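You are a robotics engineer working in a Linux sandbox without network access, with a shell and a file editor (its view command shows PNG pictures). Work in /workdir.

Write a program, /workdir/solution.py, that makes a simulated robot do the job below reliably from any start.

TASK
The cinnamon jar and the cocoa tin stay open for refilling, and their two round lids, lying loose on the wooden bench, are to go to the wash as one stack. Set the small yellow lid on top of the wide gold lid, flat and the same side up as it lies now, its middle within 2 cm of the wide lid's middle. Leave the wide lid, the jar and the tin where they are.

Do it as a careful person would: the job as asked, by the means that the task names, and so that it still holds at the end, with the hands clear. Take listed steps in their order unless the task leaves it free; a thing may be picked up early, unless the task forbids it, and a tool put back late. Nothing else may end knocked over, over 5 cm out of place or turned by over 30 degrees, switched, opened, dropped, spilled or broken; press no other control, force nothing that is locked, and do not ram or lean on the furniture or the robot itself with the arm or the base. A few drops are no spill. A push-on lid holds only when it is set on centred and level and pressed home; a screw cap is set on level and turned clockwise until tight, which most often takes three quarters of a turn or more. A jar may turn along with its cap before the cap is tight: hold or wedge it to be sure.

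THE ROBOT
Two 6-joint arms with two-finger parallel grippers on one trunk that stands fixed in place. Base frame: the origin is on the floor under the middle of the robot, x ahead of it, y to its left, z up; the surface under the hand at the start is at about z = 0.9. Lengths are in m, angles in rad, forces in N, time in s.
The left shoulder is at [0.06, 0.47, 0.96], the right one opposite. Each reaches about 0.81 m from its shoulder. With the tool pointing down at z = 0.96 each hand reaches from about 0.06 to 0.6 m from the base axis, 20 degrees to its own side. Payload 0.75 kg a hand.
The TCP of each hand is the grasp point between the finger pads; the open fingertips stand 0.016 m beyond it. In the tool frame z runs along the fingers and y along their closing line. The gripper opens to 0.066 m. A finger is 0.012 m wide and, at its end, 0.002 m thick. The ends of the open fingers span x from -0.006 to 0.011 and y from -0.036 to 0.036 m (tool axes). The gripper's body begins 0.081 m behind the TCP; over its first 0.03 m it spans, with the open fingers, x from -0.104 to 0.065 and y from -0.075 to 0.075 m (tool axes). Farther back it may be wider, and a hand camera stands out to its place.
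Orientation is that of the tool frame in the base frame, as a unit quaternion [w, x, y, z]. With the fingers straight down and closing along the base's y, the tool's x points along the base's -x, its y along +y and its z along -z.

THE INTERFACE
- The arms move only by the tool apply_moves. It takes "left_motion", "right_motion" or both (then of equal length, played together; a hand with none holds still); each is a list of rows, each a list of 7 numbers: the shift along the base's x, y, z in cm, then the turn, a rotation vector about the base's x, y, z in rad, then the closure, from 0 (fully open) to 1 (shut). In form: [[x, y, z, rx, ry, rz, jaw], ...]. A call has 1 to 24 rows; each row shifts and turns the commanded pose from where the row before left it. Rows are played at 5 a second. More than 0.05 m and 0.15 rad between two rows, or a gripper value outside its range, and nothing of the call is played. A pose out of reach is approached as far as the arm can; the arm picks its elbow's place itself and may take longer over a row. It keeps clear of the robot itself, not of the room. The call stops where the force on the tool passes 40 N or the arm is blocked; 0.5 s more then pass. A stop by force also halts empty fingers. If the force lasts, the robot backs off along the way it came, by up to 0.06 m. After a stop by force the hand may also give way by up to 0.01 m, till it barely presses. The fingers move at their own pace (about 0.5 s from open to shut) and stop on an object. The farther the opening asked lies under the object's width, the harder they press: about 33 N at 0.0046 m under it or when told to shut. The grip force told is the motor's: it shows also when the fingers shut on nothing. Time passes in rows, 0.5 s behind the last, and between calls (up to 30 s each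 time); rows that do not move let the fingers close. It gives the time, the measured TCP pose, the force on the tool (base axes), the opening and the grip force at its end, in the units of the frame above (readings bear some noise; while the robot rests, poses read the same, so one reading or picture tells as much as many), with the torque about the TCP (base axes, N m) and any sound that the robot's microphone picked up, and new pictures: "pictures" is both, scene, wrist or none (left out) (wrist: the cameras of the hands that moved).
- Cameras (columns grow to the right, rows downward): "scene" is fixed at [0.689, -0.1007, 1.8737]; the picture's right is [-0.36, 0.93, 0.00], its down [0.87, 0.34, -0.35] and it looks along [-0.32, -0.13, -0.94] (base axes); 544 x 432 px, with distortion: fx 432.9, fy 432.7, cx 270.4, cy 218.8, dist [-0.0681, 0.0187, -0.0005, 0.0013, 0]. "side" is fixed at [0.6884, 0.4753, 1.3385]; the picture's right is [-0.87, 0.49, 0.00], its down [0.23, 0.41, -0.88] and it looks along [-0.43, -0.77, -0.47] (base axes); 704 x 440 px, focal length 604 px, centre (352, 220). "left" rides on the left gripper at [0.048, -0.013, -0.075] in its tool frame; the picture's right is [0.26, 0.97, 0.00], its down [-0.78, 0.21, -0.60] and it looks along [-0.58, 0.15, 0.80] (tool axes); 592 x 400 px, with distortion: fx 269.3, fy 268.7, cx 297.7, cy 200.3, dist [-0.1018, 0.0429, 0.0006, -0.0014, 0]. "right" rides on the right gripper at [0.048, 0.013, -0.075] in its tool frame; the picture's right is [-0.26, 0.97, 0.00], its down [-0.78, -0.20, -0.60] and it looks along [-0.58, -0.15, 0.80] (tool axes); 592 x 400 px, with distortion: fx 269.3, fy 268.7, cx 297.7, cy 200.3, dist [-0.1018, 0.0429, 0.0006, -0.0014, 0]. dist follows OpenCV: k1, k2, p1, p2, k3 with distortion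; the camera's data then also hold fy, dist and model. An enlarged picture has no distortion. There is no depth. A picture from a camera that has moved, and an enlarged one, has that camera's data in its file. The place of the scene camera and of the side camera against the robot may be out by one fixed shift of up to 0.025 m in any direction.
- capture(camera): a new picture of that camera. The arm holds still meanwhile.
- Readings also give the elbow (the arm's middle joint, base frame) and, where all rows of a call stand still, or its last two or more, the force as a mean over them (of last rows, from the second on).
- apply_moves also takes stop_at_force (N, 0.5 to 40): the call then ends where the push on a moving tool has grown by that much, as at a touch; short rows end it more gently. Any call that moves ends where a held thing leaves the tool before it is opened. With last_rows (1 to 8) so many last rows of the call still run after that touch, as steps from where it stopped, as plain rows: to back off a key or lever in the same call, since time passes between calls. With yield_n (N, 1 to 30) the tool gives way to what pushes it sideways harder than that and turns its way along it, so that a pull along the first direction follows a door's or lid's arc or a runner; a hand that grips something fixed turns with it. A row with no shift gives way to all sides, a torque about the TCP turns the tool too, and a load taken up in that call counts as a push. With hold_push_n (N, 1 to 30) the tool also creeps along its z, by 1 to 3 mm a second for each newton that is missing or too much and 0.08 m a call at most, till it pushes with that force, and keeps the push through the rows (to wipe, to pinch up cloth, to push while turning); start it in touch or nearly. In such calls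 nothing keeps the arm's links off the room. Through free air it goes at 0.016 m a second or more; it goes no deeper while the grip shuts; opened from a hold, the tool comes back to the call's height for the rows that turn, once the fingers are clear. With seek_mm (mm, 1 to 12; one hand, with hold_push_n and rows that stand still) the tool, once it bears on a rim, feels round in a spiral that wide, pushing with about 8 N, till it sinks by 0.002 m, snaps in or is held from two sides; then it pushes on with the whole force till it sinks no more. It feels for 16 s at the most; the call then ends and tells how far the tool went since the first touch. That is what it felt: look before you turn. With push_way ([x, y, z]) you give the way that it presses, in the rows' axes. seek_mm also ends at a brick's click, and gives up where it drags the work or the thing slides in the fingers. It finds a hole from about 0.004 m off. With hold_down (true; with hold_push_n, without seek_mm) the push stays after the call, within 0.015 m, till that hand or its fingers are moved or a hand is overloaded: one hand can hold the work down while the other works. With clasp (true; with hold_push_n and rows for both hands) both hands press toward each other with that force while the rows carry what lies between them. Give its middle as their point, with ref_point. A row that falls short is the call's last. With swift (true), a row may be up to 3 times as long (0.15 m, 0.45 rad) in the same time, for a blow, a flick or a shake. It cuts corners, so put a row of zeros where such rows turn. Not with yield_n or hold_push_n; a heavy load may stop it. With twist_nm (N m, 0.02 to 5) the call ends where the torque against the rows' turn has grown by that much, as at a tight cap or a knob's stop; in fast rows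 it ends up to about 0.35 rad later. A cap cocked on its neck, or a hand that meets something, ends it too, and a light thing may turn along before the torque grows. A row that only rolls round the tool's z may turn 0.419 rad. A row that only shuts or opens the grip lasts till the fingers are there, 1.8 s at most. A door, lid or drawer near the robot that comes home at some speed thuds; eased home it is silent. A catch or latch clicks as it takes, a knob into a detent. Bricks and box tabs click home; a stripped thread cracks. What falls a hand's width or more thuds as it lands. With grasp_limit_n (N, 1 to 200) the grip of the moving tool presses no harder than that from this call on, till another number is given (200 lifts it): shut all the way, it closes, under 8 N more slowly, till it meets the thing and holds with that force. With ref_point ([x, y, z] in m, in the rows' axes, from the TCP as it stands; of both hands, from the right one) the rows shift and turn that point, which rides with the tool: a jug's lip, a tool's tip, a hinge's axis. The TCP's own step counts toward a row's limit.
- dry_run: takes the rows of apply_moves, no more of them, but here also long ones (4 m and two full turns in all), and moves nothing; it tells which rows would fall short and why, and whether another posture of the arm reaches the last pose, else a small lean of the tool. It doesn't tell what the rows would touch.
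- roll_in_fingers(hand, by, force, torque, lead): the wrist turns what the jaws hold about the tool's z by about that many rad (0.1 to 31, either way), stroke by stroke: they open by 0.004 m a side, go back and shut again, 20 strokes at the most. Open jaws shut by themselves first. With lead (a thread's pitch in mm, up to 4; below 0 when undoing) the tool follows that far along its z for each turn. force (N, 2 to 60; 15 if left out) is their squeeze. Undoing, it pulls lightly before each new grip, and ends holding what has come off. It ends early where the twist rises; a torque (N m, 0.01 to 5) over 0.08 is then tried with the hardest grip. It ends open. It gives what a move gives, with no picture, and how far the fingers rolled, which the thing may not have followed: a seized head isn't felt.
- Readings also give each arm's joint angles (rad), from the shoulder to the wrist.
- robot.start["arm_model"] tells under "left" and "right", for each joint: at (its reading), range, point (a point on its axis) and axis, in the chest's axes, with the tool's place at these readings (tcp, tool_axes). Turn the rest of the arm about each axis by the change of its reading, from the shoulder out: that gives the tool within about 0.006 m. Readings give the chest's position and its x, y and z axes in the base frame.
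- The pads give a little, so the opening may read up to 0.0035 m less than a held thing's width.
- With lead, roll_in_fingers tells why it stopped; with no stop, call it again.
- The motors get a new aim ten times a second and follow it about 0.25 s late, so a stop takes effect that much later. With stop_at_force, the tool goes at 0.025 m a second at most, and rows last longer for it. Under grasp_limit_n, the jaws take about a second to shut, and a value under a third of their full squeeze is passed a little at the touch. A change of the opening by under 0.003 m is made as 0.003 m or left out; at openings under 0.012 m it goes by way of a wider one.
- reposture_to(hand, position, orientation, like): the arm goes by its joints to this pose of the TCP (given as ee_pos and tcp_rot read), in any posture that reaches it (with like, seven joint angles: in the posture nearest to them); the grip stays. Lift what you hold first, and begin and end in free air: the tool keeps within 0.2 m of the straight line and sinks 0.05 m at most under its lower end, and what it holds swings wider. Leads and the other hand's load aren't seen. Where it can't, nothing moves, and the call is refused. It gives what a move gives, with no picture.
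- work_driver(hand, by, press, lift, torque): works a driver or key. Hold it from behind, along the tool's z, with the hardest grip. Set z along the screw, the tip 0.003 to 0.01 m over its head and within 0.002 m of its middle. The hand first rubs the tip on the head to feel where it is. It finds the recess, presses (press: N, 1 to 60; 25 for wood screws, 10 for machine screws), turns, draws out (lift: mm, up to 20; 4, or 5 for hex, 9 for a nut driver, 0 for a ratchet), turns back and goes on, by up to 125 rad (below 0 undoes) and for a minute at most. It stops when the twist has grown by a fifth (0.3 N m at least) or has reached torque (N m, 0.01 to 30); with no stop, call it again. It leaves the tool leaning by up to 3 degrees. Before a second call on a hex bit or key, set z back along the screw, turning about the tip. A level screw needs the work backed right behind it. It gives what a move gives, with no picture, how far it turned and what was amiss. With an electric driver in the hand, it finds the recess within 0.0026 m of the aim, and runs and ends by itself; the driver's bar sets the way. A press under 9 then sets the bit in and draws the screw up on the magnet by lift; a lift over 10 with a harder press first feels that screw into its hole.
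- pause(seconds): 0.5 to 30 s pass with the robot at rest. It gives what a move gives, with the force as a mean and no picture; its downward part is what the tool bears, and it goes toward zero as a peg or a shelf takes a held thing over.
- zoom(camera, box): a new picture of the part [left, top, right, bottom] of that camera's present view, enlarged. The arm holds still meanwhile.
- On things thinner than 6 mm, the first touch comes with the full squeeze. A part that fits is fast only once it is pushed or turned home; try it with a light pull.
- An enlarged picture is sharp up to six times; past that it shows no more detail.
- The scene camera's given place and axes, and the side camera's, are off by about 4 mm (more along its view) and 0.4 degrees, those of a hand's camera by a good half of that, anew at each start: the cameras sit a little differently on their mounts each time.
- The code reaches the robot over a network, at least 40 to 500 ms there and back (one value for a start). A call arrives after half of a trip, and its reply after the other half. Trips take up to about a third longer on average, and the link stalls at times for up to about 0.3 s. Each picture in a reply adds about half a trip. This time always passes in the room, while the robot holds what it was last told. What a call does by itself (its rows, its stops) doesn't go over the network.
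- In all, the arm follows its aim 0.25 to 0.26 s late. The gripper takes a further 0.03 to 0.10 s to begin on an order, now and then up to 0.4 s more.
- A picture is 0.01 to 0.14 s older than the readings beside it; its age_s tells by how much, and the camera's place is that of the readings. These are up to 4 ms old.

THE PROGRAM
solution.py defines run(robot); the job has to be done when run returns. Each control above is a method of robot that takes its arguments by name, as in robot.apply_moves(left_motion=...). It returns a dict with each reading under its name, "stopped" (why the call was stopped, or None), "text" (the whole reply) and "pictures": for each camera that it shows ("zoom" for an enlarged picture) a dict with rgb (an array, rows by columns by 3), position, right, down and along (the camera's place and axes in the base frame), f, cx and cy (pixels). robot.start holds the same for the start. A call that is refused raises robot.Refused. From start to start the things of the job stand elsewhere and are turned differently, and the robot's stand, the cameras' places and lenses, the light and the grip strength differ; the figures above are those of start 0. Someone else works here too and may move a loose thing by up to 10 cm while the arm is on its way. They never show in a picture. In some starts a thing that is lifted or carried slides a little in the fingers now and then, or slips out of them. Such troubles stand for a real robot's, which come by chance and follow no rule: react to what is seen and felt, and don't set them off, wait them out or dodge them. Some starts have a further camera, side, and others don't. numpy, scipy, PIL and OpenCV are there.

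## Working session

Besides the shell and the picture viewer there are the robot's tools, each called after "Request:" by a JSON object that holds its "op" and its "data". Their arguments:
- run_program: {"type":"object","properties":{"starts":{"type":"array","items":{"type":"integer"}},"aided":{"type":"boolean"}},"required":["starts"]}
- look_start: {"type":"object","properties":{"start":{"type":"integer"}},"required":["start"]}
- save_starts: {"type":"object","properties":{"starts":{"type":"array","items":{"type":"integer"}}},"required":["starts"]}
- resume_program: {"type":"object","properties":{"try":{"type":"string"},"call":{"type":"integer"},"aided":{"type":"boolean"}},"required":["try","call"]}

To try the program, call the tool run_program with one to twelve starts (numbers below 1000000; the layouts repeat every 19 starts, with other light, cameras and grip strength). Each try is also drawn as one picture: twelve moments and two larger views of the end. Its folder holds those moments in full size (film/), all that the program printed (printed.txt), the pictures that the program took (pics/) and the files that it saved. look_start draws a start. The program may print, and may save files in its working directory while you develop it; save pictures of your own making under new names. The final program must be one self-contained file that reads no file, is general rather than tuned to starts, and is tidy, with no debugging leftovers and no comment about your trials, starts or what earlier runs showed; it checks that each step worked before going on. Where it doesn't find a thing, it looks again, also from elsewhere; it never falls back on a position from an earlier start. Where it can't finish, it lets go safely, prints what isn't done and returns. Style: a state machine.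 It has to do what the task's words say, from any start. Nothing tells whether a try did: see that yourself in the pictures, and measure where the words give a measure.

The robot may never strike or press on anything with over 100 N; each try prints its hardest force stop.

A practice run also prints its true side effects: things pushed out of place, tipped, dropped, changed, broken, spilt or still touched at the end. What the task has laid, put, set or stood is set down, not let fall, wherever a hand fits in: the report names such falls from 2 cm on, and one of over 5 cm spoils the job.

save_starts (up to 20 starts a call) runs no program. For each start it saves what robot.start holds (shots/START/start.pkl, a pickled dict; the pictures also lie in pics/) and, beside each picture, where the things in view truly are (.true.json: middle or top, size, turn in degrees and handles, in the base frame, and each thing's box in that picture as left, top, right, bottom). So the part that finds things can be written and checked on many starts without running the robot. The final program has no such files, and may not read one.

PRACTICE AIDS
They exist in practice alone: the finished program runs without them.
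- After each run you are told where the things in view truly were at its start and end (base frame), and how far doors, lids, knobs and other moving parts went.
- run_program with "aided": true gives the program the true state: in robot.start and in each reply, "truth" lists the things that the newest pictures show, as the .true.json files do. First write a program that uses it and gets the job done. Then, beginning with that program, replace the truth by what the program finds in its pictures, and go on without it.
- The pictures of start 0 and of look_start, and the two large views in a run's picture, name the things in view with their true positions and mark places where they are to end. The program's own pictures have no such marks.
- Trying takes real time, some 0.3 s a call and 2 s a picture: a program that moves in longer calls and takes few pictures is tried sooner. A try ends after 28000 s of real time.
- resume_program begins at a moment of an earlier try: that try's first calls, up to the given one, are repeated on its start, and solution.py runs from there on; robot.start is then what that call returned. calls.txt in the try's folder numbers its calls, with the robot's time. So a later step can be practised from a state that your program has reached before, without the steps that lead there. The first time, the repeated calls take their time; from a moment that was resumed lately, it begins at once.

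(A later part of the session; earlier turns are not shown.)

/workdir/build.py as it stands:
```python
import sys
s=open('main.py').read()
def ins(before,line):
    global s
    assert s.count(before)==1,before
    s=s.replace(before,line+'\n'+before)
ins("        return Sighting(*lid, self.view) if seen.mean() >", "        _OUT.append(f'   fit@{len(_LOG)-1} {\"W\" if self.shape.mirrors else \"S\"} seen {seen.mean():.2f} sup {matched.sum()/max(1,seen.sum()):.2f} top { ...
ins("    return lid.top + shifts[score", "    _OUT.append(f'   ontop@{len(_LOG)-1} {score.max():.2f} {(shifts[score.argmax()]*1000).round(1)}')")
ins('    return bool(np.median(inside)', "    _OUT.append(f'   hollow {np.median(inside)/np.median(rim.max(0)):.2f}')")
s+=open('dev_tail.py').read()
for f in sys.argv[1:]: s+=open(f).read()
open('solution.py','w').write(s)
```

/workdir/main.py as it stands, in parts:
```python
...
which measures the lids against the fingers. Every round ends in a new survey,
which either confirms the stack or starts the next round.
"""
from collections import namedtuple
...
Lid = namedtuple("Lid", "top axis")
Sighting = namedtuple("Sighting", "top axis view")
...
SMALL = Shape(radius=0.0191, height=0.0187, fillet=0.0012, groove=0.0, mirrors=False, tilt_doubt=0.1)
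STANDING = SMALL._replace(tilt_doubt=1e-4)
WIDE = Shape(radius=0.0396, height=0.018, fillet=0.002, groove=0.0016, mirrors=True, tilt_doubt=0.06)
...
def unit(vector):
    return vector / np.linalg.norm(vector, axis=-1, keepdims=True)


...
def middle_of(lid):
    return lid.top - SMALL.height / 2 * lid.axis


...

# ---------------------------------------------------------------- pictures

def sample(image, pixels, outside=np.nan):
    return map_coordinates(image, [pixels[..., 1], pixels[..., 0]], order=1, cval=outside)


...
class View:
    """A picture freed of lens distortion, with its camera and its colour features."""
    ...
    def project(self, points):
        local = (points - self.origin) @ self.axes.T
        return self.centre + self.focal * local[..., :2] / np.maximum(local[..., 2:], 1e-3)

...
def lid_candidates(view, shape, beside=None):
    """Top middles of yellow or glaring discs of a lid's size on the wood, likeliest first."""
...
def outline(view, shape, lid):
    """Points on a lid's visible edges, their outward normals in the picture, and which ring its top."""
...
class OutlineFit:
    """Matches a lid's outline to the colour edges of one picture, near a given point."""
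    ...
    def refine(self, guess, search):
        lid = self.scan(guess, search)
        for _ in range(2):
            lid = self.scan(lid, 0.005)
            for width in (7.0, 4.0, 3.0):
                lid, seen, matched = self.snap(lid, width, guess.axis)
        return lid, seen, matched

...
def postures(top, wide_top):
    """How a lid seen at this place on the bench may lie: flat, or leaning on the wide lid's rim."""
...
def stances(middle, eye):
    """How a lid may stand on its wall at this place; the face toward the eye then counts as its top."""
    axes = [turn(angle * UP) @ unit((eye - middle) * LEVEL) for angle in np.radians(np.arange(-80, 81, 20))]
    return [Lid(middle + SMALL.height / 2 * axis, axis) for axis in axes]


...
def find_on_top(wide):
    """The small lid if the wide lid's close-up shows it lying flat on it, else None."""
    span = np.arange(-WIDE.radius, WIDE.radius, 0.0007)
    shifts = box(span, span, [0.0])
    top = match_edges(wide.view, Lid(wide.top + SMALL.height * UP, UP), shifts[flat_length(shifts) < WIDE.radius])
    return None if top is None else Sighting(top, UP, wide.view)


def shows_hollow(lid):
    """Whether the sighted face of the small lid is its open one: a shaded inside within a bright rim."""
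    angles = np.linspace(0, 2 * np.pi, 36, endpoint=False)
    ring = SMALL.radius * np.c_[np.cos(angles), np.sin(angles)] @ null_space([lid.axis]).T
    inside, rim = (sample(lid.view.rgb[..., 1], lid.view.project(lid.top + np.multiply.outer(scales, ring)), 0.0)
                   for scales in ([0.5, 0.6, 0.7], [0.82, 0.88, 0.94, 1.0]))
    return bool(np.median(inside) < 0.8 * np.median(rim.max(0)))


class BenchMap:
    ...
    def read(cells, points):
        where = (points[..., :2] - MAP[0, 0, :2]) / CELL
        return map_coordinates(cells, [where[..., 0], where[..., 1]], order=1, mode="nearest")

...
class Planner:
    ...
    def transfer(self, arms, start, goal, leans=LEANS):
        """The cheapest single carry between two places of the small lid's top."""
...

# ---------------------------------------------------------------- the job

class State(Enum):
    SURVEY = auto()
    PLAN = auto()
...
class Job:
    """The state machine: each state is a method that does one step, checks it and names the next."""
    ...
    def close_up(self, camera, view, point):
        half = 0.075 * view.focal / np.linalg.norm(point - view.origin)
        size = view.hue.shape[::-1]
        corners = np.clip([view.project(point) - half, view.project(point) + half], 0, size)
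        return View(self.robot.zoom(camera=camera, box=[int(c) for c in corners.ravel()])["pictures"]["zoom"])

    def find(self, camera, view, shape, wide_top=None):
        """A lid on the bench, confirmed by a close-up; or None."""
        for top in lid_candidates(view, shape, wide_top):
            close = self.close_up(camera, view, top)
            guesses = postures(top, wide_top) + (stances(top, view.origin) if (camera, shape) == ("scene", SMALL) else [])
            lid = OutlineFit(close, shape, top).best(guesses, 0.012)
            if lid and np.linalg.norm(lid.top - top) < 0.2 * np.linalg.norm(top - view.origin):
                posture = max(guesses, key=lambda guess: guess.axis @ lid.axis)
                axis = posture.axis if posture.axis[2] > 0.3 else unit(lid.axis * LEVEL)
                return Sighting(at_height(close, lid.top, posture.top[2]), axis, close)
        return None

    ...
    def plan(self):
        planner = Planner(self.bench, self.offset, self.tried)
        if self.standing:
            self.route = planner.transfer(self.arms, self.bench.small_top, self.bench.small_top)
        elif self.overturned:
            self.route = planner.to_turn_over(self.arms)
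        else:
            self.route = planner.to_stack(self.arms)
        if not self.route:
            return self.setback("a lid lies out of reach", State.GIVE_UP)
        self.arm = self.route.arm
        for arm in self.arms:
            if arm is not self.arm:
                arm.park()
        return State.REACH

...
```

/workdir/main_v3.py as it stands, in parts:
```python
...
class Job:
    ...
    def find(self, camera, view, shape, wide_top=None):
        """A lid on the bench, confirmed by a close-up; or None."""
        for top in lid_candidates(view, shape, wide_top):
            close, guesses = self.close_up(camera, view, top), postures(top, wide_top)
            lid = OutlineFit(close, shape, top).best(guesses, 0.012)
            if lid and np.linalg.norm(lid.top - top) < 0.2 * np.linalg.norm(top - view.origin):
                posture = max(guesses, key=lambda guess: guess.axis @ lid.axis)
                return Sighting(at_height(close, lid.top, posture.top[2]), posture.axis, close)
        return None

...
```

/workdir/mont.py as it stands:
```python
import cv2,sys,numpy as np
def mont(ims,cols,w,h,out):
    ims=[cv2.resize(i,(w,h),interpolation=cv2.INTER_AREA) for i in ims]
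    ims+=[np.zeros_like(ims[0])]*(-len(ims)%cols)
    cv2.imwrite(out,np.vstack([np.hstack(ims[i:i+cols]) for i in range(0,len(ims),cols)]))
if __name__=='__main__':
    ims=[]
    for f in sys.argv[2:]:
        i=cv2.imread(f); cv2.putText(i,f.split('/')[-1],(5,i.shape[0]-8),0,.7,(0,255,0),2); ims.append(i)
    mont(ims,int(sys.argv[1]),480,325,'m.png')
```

Request:
{"op": "run_program", "data": {"starts": [22,24,23,25], "aided": true}}

```text
start 22: the program ran to its end; ended at 141 s after 84 calls; force stops 0; side effects: none; picture: runs/014_start22/film.png
truly, at the start (base frame, m): lid middle [0.4, -0.14, 0.909], turned -90.0 degrees; lid middle [0.48, 0.03, 0.909], turned -90.0 degrees; cinnamon jar middle [0.359, 0.191, 0.95], turned -21.0 degrees; cocoa tin middle [0.566, -0.27, 0.963], turned -48.0 degrees; cinnamon roll middle [0.411, -0.449, 0.931]; kitchen scale tare button middle [0.597, -0.159, 0.919], slid to -0.0 (shut 0.0, open 0.002); cinnamon roll middle [0.544, -0.446, 0.932]; utensil drawer middle [0.471, 0.05, 0.765], slid to 0.0 (shut 0.0, open 0.38); kitchen scale middle [0.68, -0.1, 0.909], turned -87.0 degrees; cinnamon roll middle [0.419, -0.568, 0.93]; cinnamon roll middle [0.542, -0.568, 0.929]; cinnamon roll middle [0.687, -0.443, 0.931]; dinner plate middle [0.685, 0.155, 0.912], turned -90.0 degrees
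truly, at the end (base frame, m): lid middle [0.476, 0.029, 0.927], turned -80.0 degrees; lid middle [0.48, 0.03, 0.909], turned -90.0 degrees; cinnamon roll middle [0.411, -0.449, 0.931]; cinnamon roll middle [0.419, -0.568, 0.93]; cinnamon jar middle [0.359, 0.191, 0.95], turned -21.0 degrees; cinnamon roll middle [0.544, -0.446, 0.932]; cinnamon roll middle [0.415, -0.695, 0.932]; cinnamon roll middle [0.542, -0.568, 0.929]; cocoa tin middle [0.566, -0.27, 0.963], turned -48.0 degrees; dial middle [0.59, 0.55, 0.948], turned to 0.0 degrees (shut 0.0, open 355.0); kitchen timer middle [0.59, 0.55, 0.917], turned -80.0 degrees; measuring jug middle [0.64, 0.4, 0.972], turned 110.0 degrees; cinnamon roll middle [0.549, -0.682, 0.933]
truly, parts that move: kitchen scale tare button slides from 0 (shut) to 2 (open) mm: -0 at the start, -0 to -0 on the way, -0 at the end; utensil drawer slides from 0 (shut) to 380 (open) mm: 0 at the start, 0 to 0 on the way, 0 at the end; dial turns from 0 (shut) to 355 (open) degrees: 0 at the start, 0 to 0 on the way, 0 at the end
The lids are stacked, 6 mm off centre.

start 24: the program ran to its end; ended at 191 s after 128 calls; force stops 0; side effects: none; picture: runs/014_start24/film.png
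truly, at the start (base frame, m): lid middle [0.45, -0.14, 0.909], turned -90.0 degrees; lid middle [0.53, 0.03, 0.909], turned -90.0 degrees; cinnamon jar middle [0.421, 0.242, 0.95], turned 0.0 degrees; cinnamon roll middle [0.461, -0.449, 0.931]; kitchen scale tare button middle [0.647, -0.16, 0.919], slid to -0.0 (shut 0.0, open 0.002); utensil drawer middle [0.521, 0.05, 0.765], slid to 0.0 (shut 0.0, open 0.38); cinnamon roll middle [0.594, -0.447, 0.932]
truly, at the end (base frame, m): lid middle [0.53, 0.031, 0.927], turned -95.0 degrees; lid middle [0.53, 0.03, 0.909], turned -90.0 degrees; cinnamon roll middle [0.461, -0.449, 0.931]; cinnamon jar middle [0.421, 0.242, 0.95], turned 0.0 degrees; cinnamon roll middle [0.469, -0.568, 0.93]; cinnamon roll middle [0.594, -0.447, 0.932]; cinnamon roll middle [0.465, -0.695, 0.932]; cinnamon roll middle [0.592, -0.568, 0.929]
truly, parts that move: kitchen scale tare button slides from 0 (shut) to 2 (open) mm: -0 at the start, -0 to -0 on the way, -0 at the end; utensil drawer slides from 0 (shut) to 380 (open) mm: 0 at the start, 0 to 0 on the way, 0 at the end; dial turns from 0 (shut) to 355 (open) degrees: 0 at the start, 0 to 0 on the way, 0 at the end
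The lids are stacked, 2 mm off centre.

start 23: the program ran to its end; ended at 150 s after 87 calls; force stops 0; side effects: none; picture: runs/014_start23/film.png
truly, at the start (base frame, m): lid middle [0.45, -0.14, 0.909], turned -90.0 degrees; lid middle [0.53, 0.03, 0.909], turned -90.0 degrees; cinnamon jar middle [0.404, 0.186, 0.95], turned 156.0 degrees; utensil drawer middle [0.521, 0.05, 0.765], slid to 0.0 (shut 0.0, open 0.38); cocoa tin middle [0.595, -0.296, 0.963], turned -150.0 degrees; cinnamon roll middle [0.461, -0.449, 0.931]; kitchen scale tare button middle [0.647, -0.159, 0.919], slid to -0.0 (shut 0.0, open 0.002)
truly, at the end (base frame, m): lid middle [0.53, 0.032, 0.927], turned -81.0 degrees; lid middle [0.53, 0.03, 0.909], turned -89.0 degrees; cinnamon roll middle [0.461, -0.449, 0.931]; cinnamon roll middle [0.469, -0.568, 0.93]; cinnamon jar middle [0.404, 0.186, 0.95], turned 156.0 degrees; cinnamon roll middle [0.594, -0.446, 0.932]; cinnamon roll middle [0.465, -0.695, 0.932]; cocoa tin middle [0.595, -0.296, 0.963], turned -150.0 degrees; cinnamon roll middle [0.592, -0.568, 0.929]; dial middle [0.64, 0.55, 0.948], turned to 0.0 degrees (shut 0.0, open 355.0)
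truly, parts that move: utensil drawer slides from 0 (shut) to 380 (open) mm: 0 at the start, 0 to 0 on the way, 0 at the end; kitchen scale tare button slides from 0 (shut) to 2 (open) mm: -0 at the start, -0 to -0 on the way, -0 at the end; dial turns from 0 (shut) to 355 (open) degrees: 0 at the start, 0 to 0 on the way, 0 at the end
The lids are stacked, 2 mm off centre.

start 25: the program ran to its end; ended at 279 s after 159 calls; force stops 0; side effects: none; picture: runs/014_start25/film.png
truly, at the start (base frame, m): lid middle [0.45, -0.09, 0.909], turned -90.0 degrees; lid middle [0.53, 0.08, 0.909], turned -90.0 degrees; cinnamon jar middle [0.495, 0.267, 0.95], turned -175.0 degrees; cocoa tin middle [0.594, -0.219, 0.963], turned -45.0 degrees; cinnamon roll middle [0.461, -0.399, 0.931]; kitchen scale tare button middle [0.647, -0.109, 0.919], slid to -0.0 (shut 0.0, open 0.002); cinnamon roll middle [0.594, -0.396, 0.932]; utensil drawer middle [0.521, 0.1, 0.765], slid to 0.0 (shut 0.0, open 0.38); cinnamon roll middle [0.469, -0.518, 0.93]
truly, at the end (base frame, m): lid middle [0.532, 0.079, 0.927], turned -116.0 degrees; lid middle [0.53, 0.08, 0.909], turned -90.0 degrees; cinnamon roll middle [0.461, -0.399, 0.931]; cinnamon roll middle [0.469, -0.518, 0.93]; cinnamon jar middle [0.495, 0.267, 0.95], turned -175.0 degrees; cinnamon roll middle [0.465, -0.645, 0.932]; cinnamon roll middle [0.594, -0.396, 0.932]; cinnamon roll middle [0.592, -0.518, 0.929]; cocoa tin middle [0.594, -0.219, 0.963], turned -45.0 degrees; cinnamon roll middle [0.455, -0.767, 0.929]; cinnamon roll middle [0.599, -0.632, 0.933]
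truly, parts that move: kitchen scale tare button slides from 0 (shut) to 2 (open) mm: -0 at the start, -0 to -0 on the way, -0 at the end; utensil drawer slides from 0 (shut) to 380 (open) mm: 0 at the start, 0 to 0 on the way, 0 at the end
Setback: the hand's camera does not show the standing lid.
The lids are stacked, 3 mm off centre.
```

```bash
cd /workdir && cat > tl.py <<'E'
import pickle,sys,glob
for d in sorted(glob.glob(f'runs/{int(sys.argv[1]):03d}_start*')):
    L=pickle.load(open(d+'/log.pkl','rb')); last=None; print(d[-8:],end=': '); lw=None
    for i,l in enumerate(L):
        for t in l[2].get('truth') or []:
            if t['name']=='lid' and max(t['size'])<.06:
                v=t.get('tilt'); fin=(i,t['centre'],v)
                if last is None or abs(v-last)>15: print(*fin,end='; '); last=v
    print('END',*fin)
E
python3 tl.py 14; grep -A14 "^TOPPLE" runs/014_start24/out.txt runs/014_start25/out.txt -h| cut -c1-140; grep -h "hollow\|^ small\|lean" runs/014_start25/out.txt
```

```text
_start22: 0 [0.4, -0.14, 0.909] 0; END 84 [0.476, 0.029, 0.927] 0
_start23: 0 [0.45, -0.14, 0.909] 0; 41 [0.506, -0.027, 0.916] 24; 80 [0.53, 0.032, 0.927] 0; END 87 [0.53, 0.032, 0.927] 0
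_start24: 0 [0.45, -0.14, 0.909] 0; 41 [0.475, -0.072, 0.909] 180; 76 [0.415, -0.029, 0.949] 118; 77 [0.417, -0.027, 0.947] 93; 80 [0.406, 0.005, 0.909] 0; END 128 [0.53, 0.031, 0.927] 0
_start25: 0 [0.45, -0.09, 0.909] 0; 41 [0.411, 0.091, 0.909] 180; 76 [0.404, 0.011, 0.947] 123; 77 [0.409, 0.012, 0.949] 91; 109 [0.378, -0.003, 0.909] 0; END 159 [0.532, 0.079, 0.927] 0
TOPPLE
   fit@94 S seen 1.00 sup 0.51 top [ 0.4071 -0.0134  0.9133] d [  9.6 -15.3  -6. ] ax [-46.8 -33.1]
SURVEY
  95 left t168.5 p[0.371, 0.0391, 1.1113] F24 w0.0659   err [-1.6  1.4  1.3] spare 49
  96 left t172.5 p[0.2728, 0.4164, 1.1566] F14 w0.0659   err [ 2.8 -3.7 16.7] spare 155
  97 left t173.8 p[0.2678, 0.4211, 1.1401] F14 w0.0659   err [-2.2  1.   0.2] spare 169
   fit@99 W seen 1.00 sup 0.90 top [0.5392 0.1067 0.9203] d [ 1.2 -1.3  2.3] ax [-0.6  0.7]
   ontop@99 0.38 [-15.8 -11.6   0. ]
   fit@100 S seen 1.00 sup 0.71 top [0.4049 0.0416 0.8852] d [-11.1   5.6 -33.5] ax [-46.5 -33.5]
 small [0.41  0.03  0.919] wide [0.539 0.108 0.918]
PLAN
 right lean 25 cost 0.70 (0.00 0.00) to [0.41  0.03  0.919] off [-0.012 -0.028  0.001] cpu 0.1
REACH
  101 right t183.4 p[0.2688, -0.4208, 1.1433] F3 w0.0654   err [-1.8  0.1 -1. ] spare 168
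  102 right t187.5 p[0.3734, -0.0349, 1.1015] F27 w0.0654   err [ 2.5  0.  -8.5] spare 45
--
TOPPLE
   fit@105 S seen 1.00 sup 0.72 top [ 0.405  -0.0054  0.9201] d [ 7.6 -7.5  0.9] ax [-46.5 -33.5]
   hollow 0.77
  106 right t196.0 p[0.4293, 0.013, 0.9756] F27 w0.0   err [-3.7  0.9 -0.5] spare 46
  107 right t198.2 p[0.4344, 0.0117, 0.9519] F9 w0.0   err [ 1.4 -0.4  5.8] spare 55
  108 right t200.0 p[0.4297, 0.0037, 0.9447] F25 w0.0   err [ 6.4 -1.3 -1.4] spare 66
  109 right t202.8 p[0.3894, -0.0146, 0.9415] F23 w0.0   err [-4.7  1.4 -4.6] spare 99
WITHDRAW
  110 right t204.6 p[0.3851, -0.0207, 0.9697] F9 w0.0   err [-0.8 -1.  -5.5] spare 95
  111 right t206.5 p[0.3702, -0.0423, 1.039] F9 w0.0658   err [1.6 2.1 5.5] spare 92
SURVEY
  112 right t208.3 p[0.3705, -0.0418, 1.1137] F25 w0.0658   err [0.3 0.5 3.7] spare 49
  113 right t212.3 p[0.2732, -0.4179, 1.1573] F14 w0.0658   err [ 3.2  2.  17.4] spare 155
  114 right t213.7 p[0.268, -0.4215, 1.1402] F14 w0.0658   err [-2.  -1.6  0.3] spare 169
   fit@116 W seen 1.00 sup 0.90 top [0.5392 0.1066 0.9204] d [ 1.2 -1.4  2.4] ax [-0.6  0.8]
   hollow 0.96
   hollow 0.96
 small [ 0.459 -0.066  0.919] wide [0.539 0.108 0.918]
 left lean 34 cost 0.70 (0.00 0.00) to [0.539 0.108 0.937] off [0. 0. 0.] cpu 0.0
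 left lean 40 cost 0.50 (0.20 0.30) to [0.539 0.108 0.937] off [-0.012 -0.032  0.007] cpu 0.0
   hollow 0.53
 small [0.419 0.117 0.919] wide [0.539 0.108 0.918]
 right lean 49 cost 1.95 (0.51 0.74) to [0.43  0.05  0.919] off [-0.013 -0.025  0.004] cpu 0.1
 right lean 49 cost 1.40 (0.51 0.89) to [0.43  0.05  0.919] off [-0.013 -0.032  0.001] cpu 0.1
 small [0.41  0.029 0.919] wide [0.539 0.108 0.918]
 left lean 25 cost 0.70 (0.00 0.00) to [0.41  0.029 0.919] off [-0.012 -0.028  0.001] cpu 0.1
 small [0.41  0.03  0.919] wide [0.539 0.108 0.918]
 right lean 25 cost 0.70 (0.00 0.00) to [0.41  0.03  0.919] off [-0.012 -0.028  0.001] cpu 0.1
   hollow 0.77
   hollow 0.98
 small [0.387 0.022 0.919] wide [0.539 0.108 0.918]
 left lean 25 cost 0.70 (0.00 0.00) to [0.539 0.108 0.937] off [-0.012 -0.028  0.001] cpu 0.1
 left lean 25 cost 0.00 (0.00 0.00) to [0.539 0.108 0.937] off [-0.012 -0.034  0.004] cpu 0.1
   hollow 1.01
 small [0.387 0.022 0.919] wide [0.539 0.108 0.918]
```

```bash
cd /workdir && cat > t21.py <<'E'
import pickle,sys,numpy as np,cv2
from main import *
from mont import mont
ims=[]
def ratios(lid):
    v=lid.view
    angles = np.linspace(0, 2 * np.pi, 36, endpoint=False)
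    ring = SMALL.radius * np.c_[np.cos(angles), np.sin(angles)] @ null_space([lid.axis]).T
    inside, rim = (sample(v.rgb[..., 1], v.project(lid.top + np.multiply.outer(sc, ring)), 0.0) for sc in ([0.5, 0.6, 0.7], [0.82, 0.88, 0.94, 1.0]))
    return np.round([np.median(inside)/np.median(rim.max(0)), np.percentile(inside,25)/np.median(rim.max(0)), np.percentile(inside,15)/np.percentile(inside,85)],2)
if __name__=='__main__':
  for run,idx,ax in (('014_start25',(94,105),[-.81,-.58,0]),('012_start24',(90,93,95),[-.47,-.88,0]),('012_start22',(83,85,87),[-.45,.89,0])):
    L=pickle.load(open(f'runs/{run}/log.pkl','rb')); ax=unit(np.array(ax))
    for i in idx:
        (c,p),=L[i][2]['pictures'].items(); v=View(p)
        mid=np.array([t for t in L[i][2]['truth'] if t['name']=='lid' and max(t['size'])<.06][0]['centre'])
        f=OutlineFit(v,STANDING,mid)
        fits=[f.refine(Lid(mid+.0093*ax+d*f.ray,ax),.045) for d in (0,-.02,.02)]
        lid,seen,m=max(fits,key=f.merit)
        print(run,i,'sup',(m.sum()/seen.sum()).round(2),middle_of(lid).round(3),mid,ratios(Sighting(*lid,v)),(unit(v.origin-lid.top)@ax).round(2))
        im=v.rgb[:,:,::-1].astype(np.uint8).copy()
        for q,k in zip(v.project(outline(v,SMALL,lid)[0]),m): im[int(round(q[1])),int(round(q[0]))]=(255,0,0) if k else (0,0,255)
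        cx,cy=v.project(lid.top).astype(int); h=int(.04/f.pixel)
        im=cv2.copyMakeBorder(im,h,h,h,h,0)[cy:cy+2*h,cx:cx+2*h]
        im=cv2.resize(im,(240,240)); cv2.putText(im,f"{run[-2:]}:{i}",(5,230),0,.5,(0,255,0),1); ims.append(im)
  mont(ims,4,240,240,'m.png')
E
python3 t21.py
```

```text
014_start25 94 sup 0.51 [0.406 0.    0.925] [0.41  0.008 0.92 ] [1.01 0.96 0.86] 0.04
014_start25 105 sup 0.73 [ 0.412 -0.     0.92 ] [0.41  0.008 0.92 ] [0.77 0.59 0.46] 0.62
012_start24 90 sup 0.77 [ 0.5   -0.042  0.923] [ 0.5  -0.04  0.92] [0.93 0.89 0.89] 0.72
012_start24 93 sup 0.77 [ 0.5   -0.042  0.922] [ 0.5  -0.04  0.92] [0.95 0.91 0.89] 0.7
012_start24 95 sup 0.77 [ 0.502 -0.043  0.923] [ 0.5  -0.04  0.92] [0.94 0.9  0.88] 0.73
012_start22 83 sup 0.69 [ 0.349 -0.097  0.92 ] [ 0.355 -0.089  0.92 ] [0.41 0.35 0.37] 0.84
012_start22 85 sup 0.72 [ 0.347 -0.098  0.921] [ 0.355 -0.089  0.92 ] [0.36 0.3  0.4 ] 0.89
012_start22 87 sup 0.69 [ 0.347 -0.098  0.921] [ 0.355 -0.089  0.92 ] [0.32 0.27 0.41] 0.92
```

View /workdir/m.png

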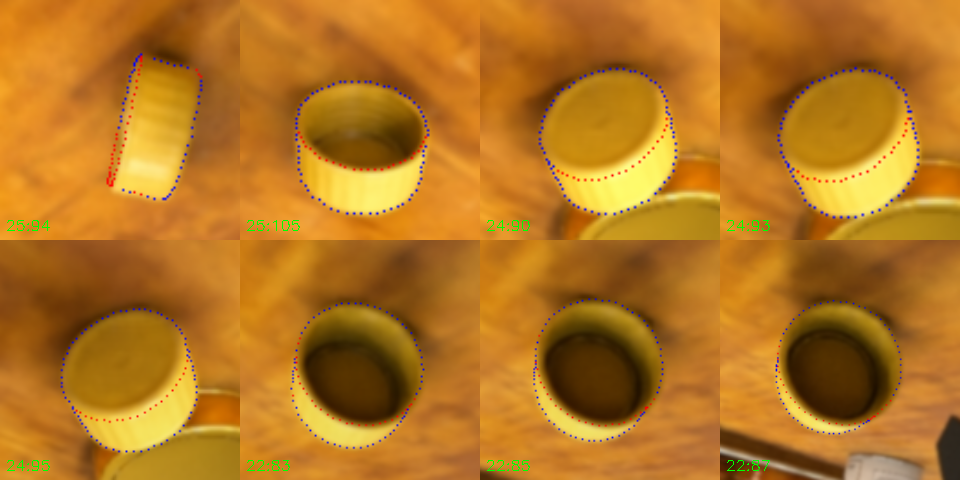

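```bash
cd /workdir && cat > t22.py <<'E'
import pickle,sys,glob,numpy as np
from multiprocessing import Pool
from main import *
from t21 import ratios
cv2.setNumThreads(1)
def one(d):
    try: L=pickle.load(open(d+'/log.pkl','rb'))
    except Exception: return []
    out=[]; wide=None; n=0
    for i,l in enumerate(L):
        if l[0]=='capture': cam=l[1]['camera']; pic=l[2]['pictures'][cam]; wide=None
        if l[0]!='zoom': continue
        n+=1
        if n>10: break
        view=View(pic); z=View(l[2]['pictures']['zoom']); b=np.array(l[1]['box']); c=(b[:2]+b[2:])/2
        j=Job.__new__(Job); j.close_up=lambda *a: z
        tilt=[t.get('tilt') for t in l[2].get('truth') or [] if t['name']=='lid' and max(t['size'])<.06]
        import main
        for shape in ([WIDE,SMALL] if wide is None else [SMALL]):
            wt=wide and wide.top
            cands=[t for t in lid_candidates(view,shape,wt) if np.abs(view.project(t)-c).max()<2]
            if not cands: continue
            orig=main.lid_candidates; main.lid_candidates=lambda *a: cands
            s=j.find(cam,view,shape,wt); main.lid_candidates=orig
            kind='bench'
            if shape is WIDE: wide=s; s=s and find_on_top(s); kind='top'
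            if s: out.append((d[5:],i,cam,kind,tilt,round(float(s.axis[2]),2),ratios(s)))
            elif kind=='bench': out.append((d[5:],i,cam,'none',tilt,None,np.ones(3)))
            break
    return out
if __name__=='__main__':
    R=sum(Pool(8).map(one,sorted(glob.glob('runs/*_start*')),1),[])
    pickle.dump(R,open('t22.pkl','wb'))
    for kind in('bench','top'):
        a=np.array([r[6] for r in R if r[3]==kind]); print(kind,len(a),np.percentile(a,[10,50],axis=0))
    for r in R:
        if r[6][1]<.88 or r[5]!=1: print(*r)
E
nproc; OMP_NUM_THREADS=1 python3 t22.py
```

```text
2multiprocessing.pool.RemoteTraceback: 
"""
Traceback (most recent call last):
  File "/workdir/t22.py", line 11, in one
    if l[0]=='capture': cam=l[1]['camera']; pic=l[2]['pictures'][cam]; wide=None
       ~^^^
KeyError: 0
"""

The above exception was the direct cause of the following exception:

Traceback (most recent call last):
  File "/workdir/t22.py", line 32, in <module>
    R=sum(Pool(8).map(one,sorted(glob.glob('runs/*_start*')),1),[])
          ~~~~~~~~~~~^^^^^^^^^^^^^^^^^^^^^^^^^^^^^^^^^^^^^^^^^^
KeyError: 0
```

```bash
cd /workdir && sed -i 's/    out=\[\]; wide=None; n=0/    if not isinstance(L[0],tuple): return []\n    out=[]; wide=None; n=0; cam="scene"; pic=L[0][2]["pictures"]["scene"]/; s/Pool(8)/Pool(2)/' t22.py && time OMP_NUM_THREADS=1 python3 t22.py
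```

```text
bench 88 [[0.60700002 0.55700001 0.68599998]
 [0.97000003 0.95999998 0.98000002]]
top 57 [[0.95999998 0.94999999 0.97000003]
 [0.97000003 0.97000003 0.98000002]]
010_start23 48 scene bench [36] 0.7 [0.96 0.96 0.97]
010_start23 66 scene bench [36] 0.7 [0.96 0.96 0.97]
011_start22 48 scene bench [180] 1.0 [0.6  0.55 0.71]
011_start22 87 scene top [180] 1.0 [0.59 0.51 0.68]
011_start23 51 scene bench [37] 0.7 [0.96 0.96 0.97]
011_start24 49 scene bench [180] 1.0 [0.57 0.47 0.61]
011_start24 88 scene top [180] 1.0 [0.57 0.47 0.6 ]
012_start22 48 scene bench [180] 1.0 [0.61 0.56 0.72]
012_start22 111 scene bench [180] 1.0 [0.61 0.57 0.83]
012_start22 171 scene bench [180] 1.0 [0.6  0.56 0.8 ]
012_start22 215 scene bench [180] 1.0 [0.61 0.54 0.71]
012_start24 49 scene bench [90] -0.0 [1.05 0.94 0.78]
012_start24 52 side none [90] None [1. 1. 1.]
012_start24 58 left none [90] None [1. 1. 1.]
012_start24 64 left none [90] None [1. 1. 1.]
013_start24 49 scene bench [180] 1.0 [0.58 0.47 0.61]
013_start24 111 scene bench [180] 1.0 [0.57 0.45 0.59]
013_start24 158 scene bench [180] 1.0 [0.58 0.46 0.59]
013_start24 218 scene bench [180] 1.0 [0.59 0.47 0.63]
014_start23 49 scene bench [24] 0.85 [0.97 0.96 0.97]
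014_start24 49 scene bench [180] 1.0 [0.59 0.47 0.62]
014_start25 49 scene bench [180] 1.0 [0.53 0.43 0.55]
014_start25 89 scene bench [90] 0.0 [0.84 0.66 0.59]
014_start25 100 scene bench [90] 0.0 [0.84 0.67 0.59]
real	5m3.455s
user	9m28.930s
sys	0m15.877s
```

```bash
cd /workdir && python3 - <<'E'
s=open('main.py').read()
def rep(a,b,n=1):
    global s
    assert s.count(a)==n,(a,s.count(a))
    s=s.replace(a,b)
rep("bool(np.median(inside) < 0.8 * np.median(rim.max(0)))","bool(np.percentile(inside, 25) < 0.75 * np.median(rim.max(0)))")
rep('''            self.route = planner.transfer(self.arms, self.bench.small_top, self.bench.small_top)
''','''            self.route = planner.to_topple(self.arms, self.standing.axis)
''')
rep('''

# ---------------------------------------------------------------- the job
''','''
    def to_topple(self, arms, axis):
        """A visit to the standing lid by an arm that has one of its faces before it."""
        top = self.bench.small_top
        return self.transfer([arm for arm in arms if abs(unit(top - arm.shoulder) @ axis) > 0.5], top, top)


# ---------------------------------------------------------------- the job
''')
rep('''            close = self.close_up(camera, view, top)
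            guesses = postures(top, wide_top) + (stances(top, view.origin) if (camera, shape) == ("scene", SMALL) else [])
''','''            close, guesses = self.close_up(camera, view, top), postures(top, wide_top)
            if shape is SMALL and camera == "scene":  # only a view from above tells standing from lying
                guesses += stances(top, view.origin)
''')
rep('''which either confirms the stack or starts the next round.
''','''which either confirms the stack or starts the next round. A lid that has slipped
and landed on its wall or its other side is first turned back.
''')
open('main.py','w').write(s)
b=open('build.py').read().replace("'    return bool(np.median(inside)'","'    return bool(np.percentile(inside'").replace("{np.median(inside)/","{np.percentile(inside,25)/")
open('build.py','w').write(b)
E
awk 'length>120' main.py; python3 mkfault.py 19=drop,-24,-55 20=drop,-10,-58 21=drop,-45,-36 24=drop,-25,-56 26=drop,-40,42 28=drop,-30,-50 && python3 build.py x_fault.py && python3 -c "import solution; print('ok')"
```

```text
ok
```

Request:
{"op": "run_program", "data": {"starts": [19,20,21,24,26,28], "aided": true}}

```text
start 19: the program ran to its end; ended at 110 s after 85 calls; force stops 0; side effects: none; picture: runs/015_start19/film.png
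truly, at the start (base frame, m): lid middle [0.5, -0.14, 0.909], turned -90.0 degrees; lid middle [0.58, 0.03, 0.909], turned -90.0 degrees; cinnamon jar middle [0.499, 0.171, 0.95], turned 70.0 degrees; cinnamon roll middle [0.511, -0.449, 0.931]; cocoa tin middle [0.68, -0.301, 0.963], turned -164.0 degrees; kitchen scale tare button middle [0.697, -0.159, 0.919], slid to -0.0 (shut 0.0, open 0.002); cinnamon roll middle [0.644, -0.446, 0.932]; cinnamon roll middle [0.519, -0.568, 0.93]; utensil drawer middle [0.571, 0.05, 0.765], slid to 0.0 (shut 0.0, open 0.38)
truly, at the end (base frame, m): lid middle [0.581, 0.035, 0.927], turned -85.0 degrees; lid middle [0.581, 0.034, 0.909], turned -90.0 degrees; cinnamon roll middle [0.511, -0.449, 0.931]; cinnamon roll middle [0.519, -0.568, 0.93]; cinnamon jar middle [0.499, 0.171, 0.95], turned 70.0 degrees; cinnamon roll middle [0.515, -0.695, 0.932]; cinnamon roll middle [0.644, -0.446, 0.932]
truly, parts that move: kitchen scale tare button slides from 0 (shut) to 2 (open) mm: -0 at the start, -0 to -0 on the way, -0 at the end; utensil drawer slides from 0 (shut) to 380 (open) mm: 0 at the start, 0 to 0 on the way, 0 at the end; induction plate heat dial turns from 210 (shut) to 0 (open) degrees: 210 at the start, 210 to 210 on the way, 210 at the end
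The lids are stacked, 1 mm off centre.

start 20: the program ran to its end; ended at 114 s after 84 calls; force stops 0; side effects: none; picture: runs/015_start20/film.png
truly, at the start (base frame, m): lid middle [0.45, -0.14, 0.909], turned -90.0 degrees; lid middle [0.53, 0.03, 0.909], turned -90.0 degrees; cinnamon jar middle [0.455, 0.125, 0.95], turned 60.0 degrees; cinnamon roll middle [0.461, -0.449, 0.931]; cocoa tin middle [0.635, -0.277, 0.963], turned -100.0 degrees; cinnamon roll middle [0.594, -0.446, 0.932]; kitchen scale tare button middle [0.647, -0.159, 0.919], slid to -0.0 (shut 0.0, open 0.002); cinnamon roll middle [0.469, -0.568, 0.93]; utensil drawer middle [0.521, 0.05, 0.765], slid to 0.0 (shut 0.0, open 0.38); cinnamon roll middle [0.592, -0.568, 0.929]; kitchen scale middle [0.73, -0.1, 0.909], turned -87.0 degrees; cinnamon roll middle [0.737, -0.443, 0.931]
truly, at the end (base frame, m): lid middle [0.531, 0.03, 0.927], turned -95.0 degrees; lid middle [0.53, 0.03, 0.909], turned -90.0 degrees; cinnamon roll middle [0.461, -0.449, 0.931]; cinnamon roll middle [0.469, -0.568, 0.93]; cinnamon roll middle [0.594, -0.446, 0.932]; cinnamon roll middle [0.465, -0.695, 0.932]; cinnamon jar middle [0.455, 0.125, 0.95], turned 60.0 degrees; cinnamon roll middle [0.592, -0.568, 0.929]; cocoa tin middle [0.635, -0.277, 0.963], turned -100.0 degrees; dial middle [0.64, 0.55, 0.948], turned to 0.0 degrees (shut 0.0, open 355.0)
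truly, parts that move: kitchen scale tare button slides from 0 (shut) to 2 (open) mm: -0 at the start, -0 to -0 on the way, -0 at the end; utensil drawer slides from 0 (shut) to 380 (open) mm: 0 at the start, 0 to 0 on the way, 0 at the end; dial turns from 0 (shut) to 355 (open) degrees: 0 at the start, 0 to 0 on the way, 0 at the end; induction plate heat dial turns from 210 (shut) to 0 (open) degrees: 210 at the start, 210 to 210 on the way, 210 at the end
The lids are stacked, 1 mm off centre.

start 21: the program ran to its end; ended at 280 s after 151 calls; force stops 0; side effects: none; picture: runs/015_start21/film.png
truly, at the start (base frame, m): lid middle [0.45, -0.09, 0.909], turned -90.0 degrees; lid middle [0.53, 0.08, 0.909], turned -90.0 degrees; cinnamon jar middle [0.476, 0.224, 0.95], turned 85.0 degrees; cinnamon roll middle [0.461, -0.399, 0.931]; cocoa tin middle [0.628, -0.245, 0.963], turned 91.0 degrees; kitchen scale tare button middle [0.647, -0.11, 0.919], slid to -0.0 (shut 0.0, open 0.002); utensil drawer middle [0.521, 0.1, 0.765], slid to 0.0 (shut 0.0, open 0.38); cinnamon roll middle [0.594, -0.397, 0.932]; cinnamon roll middle [0.469, -0.518, 0.93]
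truly, at the end (base frame, m): lid middle [0.529, 0.081, 0.927], turned 79.0 degrees; lid middle [0.53, 0.08, 0.909], turned -90.0 degrees; cinnamon roll middle [0.461, -0.399, 0.931]; cinnamon roll middle [0.469, -0.518, 0.93]; cinnamon jar middle [0.476, 0.224, 0.95], turned 85.0 degrees; cinnamon roll middle [0.465, -0.645, 0.932]; cinnamon roll middle [0.594, -0.397, 0.932]; cinnamon roll middle [0.592, -0.518, 0.929]; cocoa tin middle [0.628, -0.245, 0.963], turned 91.0 degrees; cinnamon roll middle [0.599, -0.632, 0.933]; cinnamon roll middle [0.455, -0.767, 0.929]
truly, parts that move: kitchen scale tare button slides from 0 (shut) to 2 (open) mm: -0 at the start, -0 to -0 on the way, -0 at the end; utensil drawer slides from 0 (shut) to 380 (open) mm: 0 at the start, 0 to 0 on the way, 0 at the end
Setback: something on the bench has moved.
The lids are stacked, 0 mm off centre.

start 24: the program ran to its end; ended at 124 s after 84 calls; force stops 0; side effects: none; picture: runs/015_start24/film.png
truly, at the start (base frame, m): lid middle [0.45, -0.14, 0.909], turned -90.0 degrees; lid middle [0.53, 0.03, 0.909], turned -90.0 degrees; cinnamon jar middle [0.421, 0.242, 0.95], turned 0.0 degrees; cinnamon roll middle [0.461, -0.449, 0.931]; kitchen scale tare button middle [0.647, -0.16, 0.919], slid to -0.0 (shut 0.0, open 0.002); utensil drawer middle [0.521, 0.05, 0.765], slid to 0.0 (shut 0.0, open 0.38); cinnamon roll middle [0.594, -0.447, 0.932]
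truly, at the end (base frame, m): lid middle [0.527, 0.028, 0.927], turned -83.0 degrees; lid middle [0.53, 0.03, 0.909], turned -90.0 degrees; cinnamon roll middle [0.461, -0.449, 0.931]; cinnamon jar middle [0.421, 0.242, 0.95], turned 0.0 degrees; cinnamon roll middle [0.469, -0.568, 0.93]; cinnamon roll middle [0.594, -0.447, 0.932]; cinnamon roll middle [0.465, -0.695, 0.932]; cinnamon roll middle [0.592, -0.568, 0.929]; dial middle [0.64, 0.55, 0.948], turned to 0.0 degrees (shut 0.0, open 355.0)
truly, parts that move: kitchen scale tare button slides from 0 (shut) to 2 (open) mm: -0 at the start, -0 to -0 on the way, -0 at the end; utensil drawer slides from 0 (shut) to 380 (open) mm: 0 at the start, 0 to 0 on the way, 0 at the end; dial turns from 0 (shut) to 355 (open) degrees: 0 at the start, 0 to 0 on the way, 0 at the end
The lids are stacked, 4 mm off centre.

start 26: the program ran to its end; ended at 293 s after 193 calls; force stops 0; side effects: none; picture: runs/015_start26/film.png
truly, at the start (base frame, m): lid middle [0.5, -0.09, 0.909], turned -90.0 degrees; lid middle [0.58, 0.08, 0.909], turned -90.0 degrees; cinnamon roll middle [0.511, -0.399, 0.931]; cinnamon roll middle [0.644, -0.396, 0.932]; cinnamon jar middle [0.579, 0.322, 0.95], turned -177.0 degrees; kitchen scale tare button middle [0.697, -0.109, 0.919], slid to -0.0 (shut 0.0, open 0.002); cinnamon roll middle [0.519, -0.518, 0.93]
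truly, at the end (base frame, m): lid middle [0.581, 0.081, 0.927], turned 8.0 degrees; lid middle [0.58, 0.08, 0.909], turned -90.0 degrees; cinnamon roll middle [0.511, -0.399, 0.931]; cinnamon roll middle [0.519, -0.518, 0.93]; cinnamon jar middle [0.579, 0.322, 0.95], turned -177.0 degrees; cinnamon roll middle [0.515, -0.645, 0.932]; cinnamon roll middle [0.644, -0.396, 0.932]; cinnamon roll middle [0.642, -0.518, 0.929]
truly, parts that move: kitchen scale tare button slides from 0 (shut) to 2 (open) mm: -0 at the start, -0 to -0 on the way, -0 at the end; utensil drawer slides from 0 (shut) to 380 (open) mm: 0 at the start, 0 to 0 on the way, 0 at the end; induction plate heat dial turns from 210 (shut) to 0 (open) degrees: 210 at the start, 210 to 210 on the way, 210 at the end
The lids are stacked, 2 mm off centre.

start 28: the program ran to its end; ended at 130 s after 85 calls; force stops 0; side effects: none; picture: runs/015_start28/film.png
truly, at the start (base frame, m): lid middle [0.45, -0.14, 0.909], turned -90.0 degrees; lid middle [0.53, 0.03, 0.909], turned -90.0 degrees; cinnamon jar middle [0.375, 0.245, 0.95], turned -91.0 degrees; cinnamon roll middle [0.461, -0.449, 0.931]; kitchen scale tare button middle [0.647, -0.159, 0.919], slid to -0.0 (shut 0.0, open 0.002); cinnamon roll middle [0.594, -0.446, 0.932]; cocoa tin middle [0.686, -0.281, 0.963], turned 96.0 degrees; cinnamon roll middle [0.469, -0.568, 0.93]; utensil drawer middle [0.521, 0.05, 0.765], slid to 0.0 (shut 0.0, open 0.38); cinnamon roll middle [0.592, -0.568, 0.929]; kitchen scale middle [0.73, -0.1, 0.909], turned -87.0 degrees
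truly, at the end (base frame, m): lid middle [0.53, 0.034, 0.927], turned -100.0 degrees; lid middle [0.53, 0.031, 0.909], turned -90.0 degrees; cinnamon roll middle [0.461, -0.449, 0.931]; cinnamon jar middle [0.375, 0.245, 0.95], turned -91.0 degrees; cinnamon roll middle [0.469, -0.568, 0.93]; cinnamon roll middle [0.594, -0.446, 0.932]; cinnamon roll middle [0.465, -0.695, 0.932]; cinnamon roll middle [0.592, -0.568, 0.929]; dial middle [0.64, 0.55, 0.948], turned to 0.0 degrees (shut 0.0, open 355.0)
truly, parts that move: kitchen scale tare button slides from 0 (shut) to 2 (open) mm: -0 at the start, -0 to -0 on the way, -0 at the end; utensil drawer slides from 0 (shut) to 380 (open) mm: 0 at the start, 0 to 0 on the way, 0 at the end; dial turns from 0 (shut) to 355 (open) degrees: 0 at the start, 0 to 0 on the way, 0 at the end
The lids are stacked, 4 mm off centre.
```

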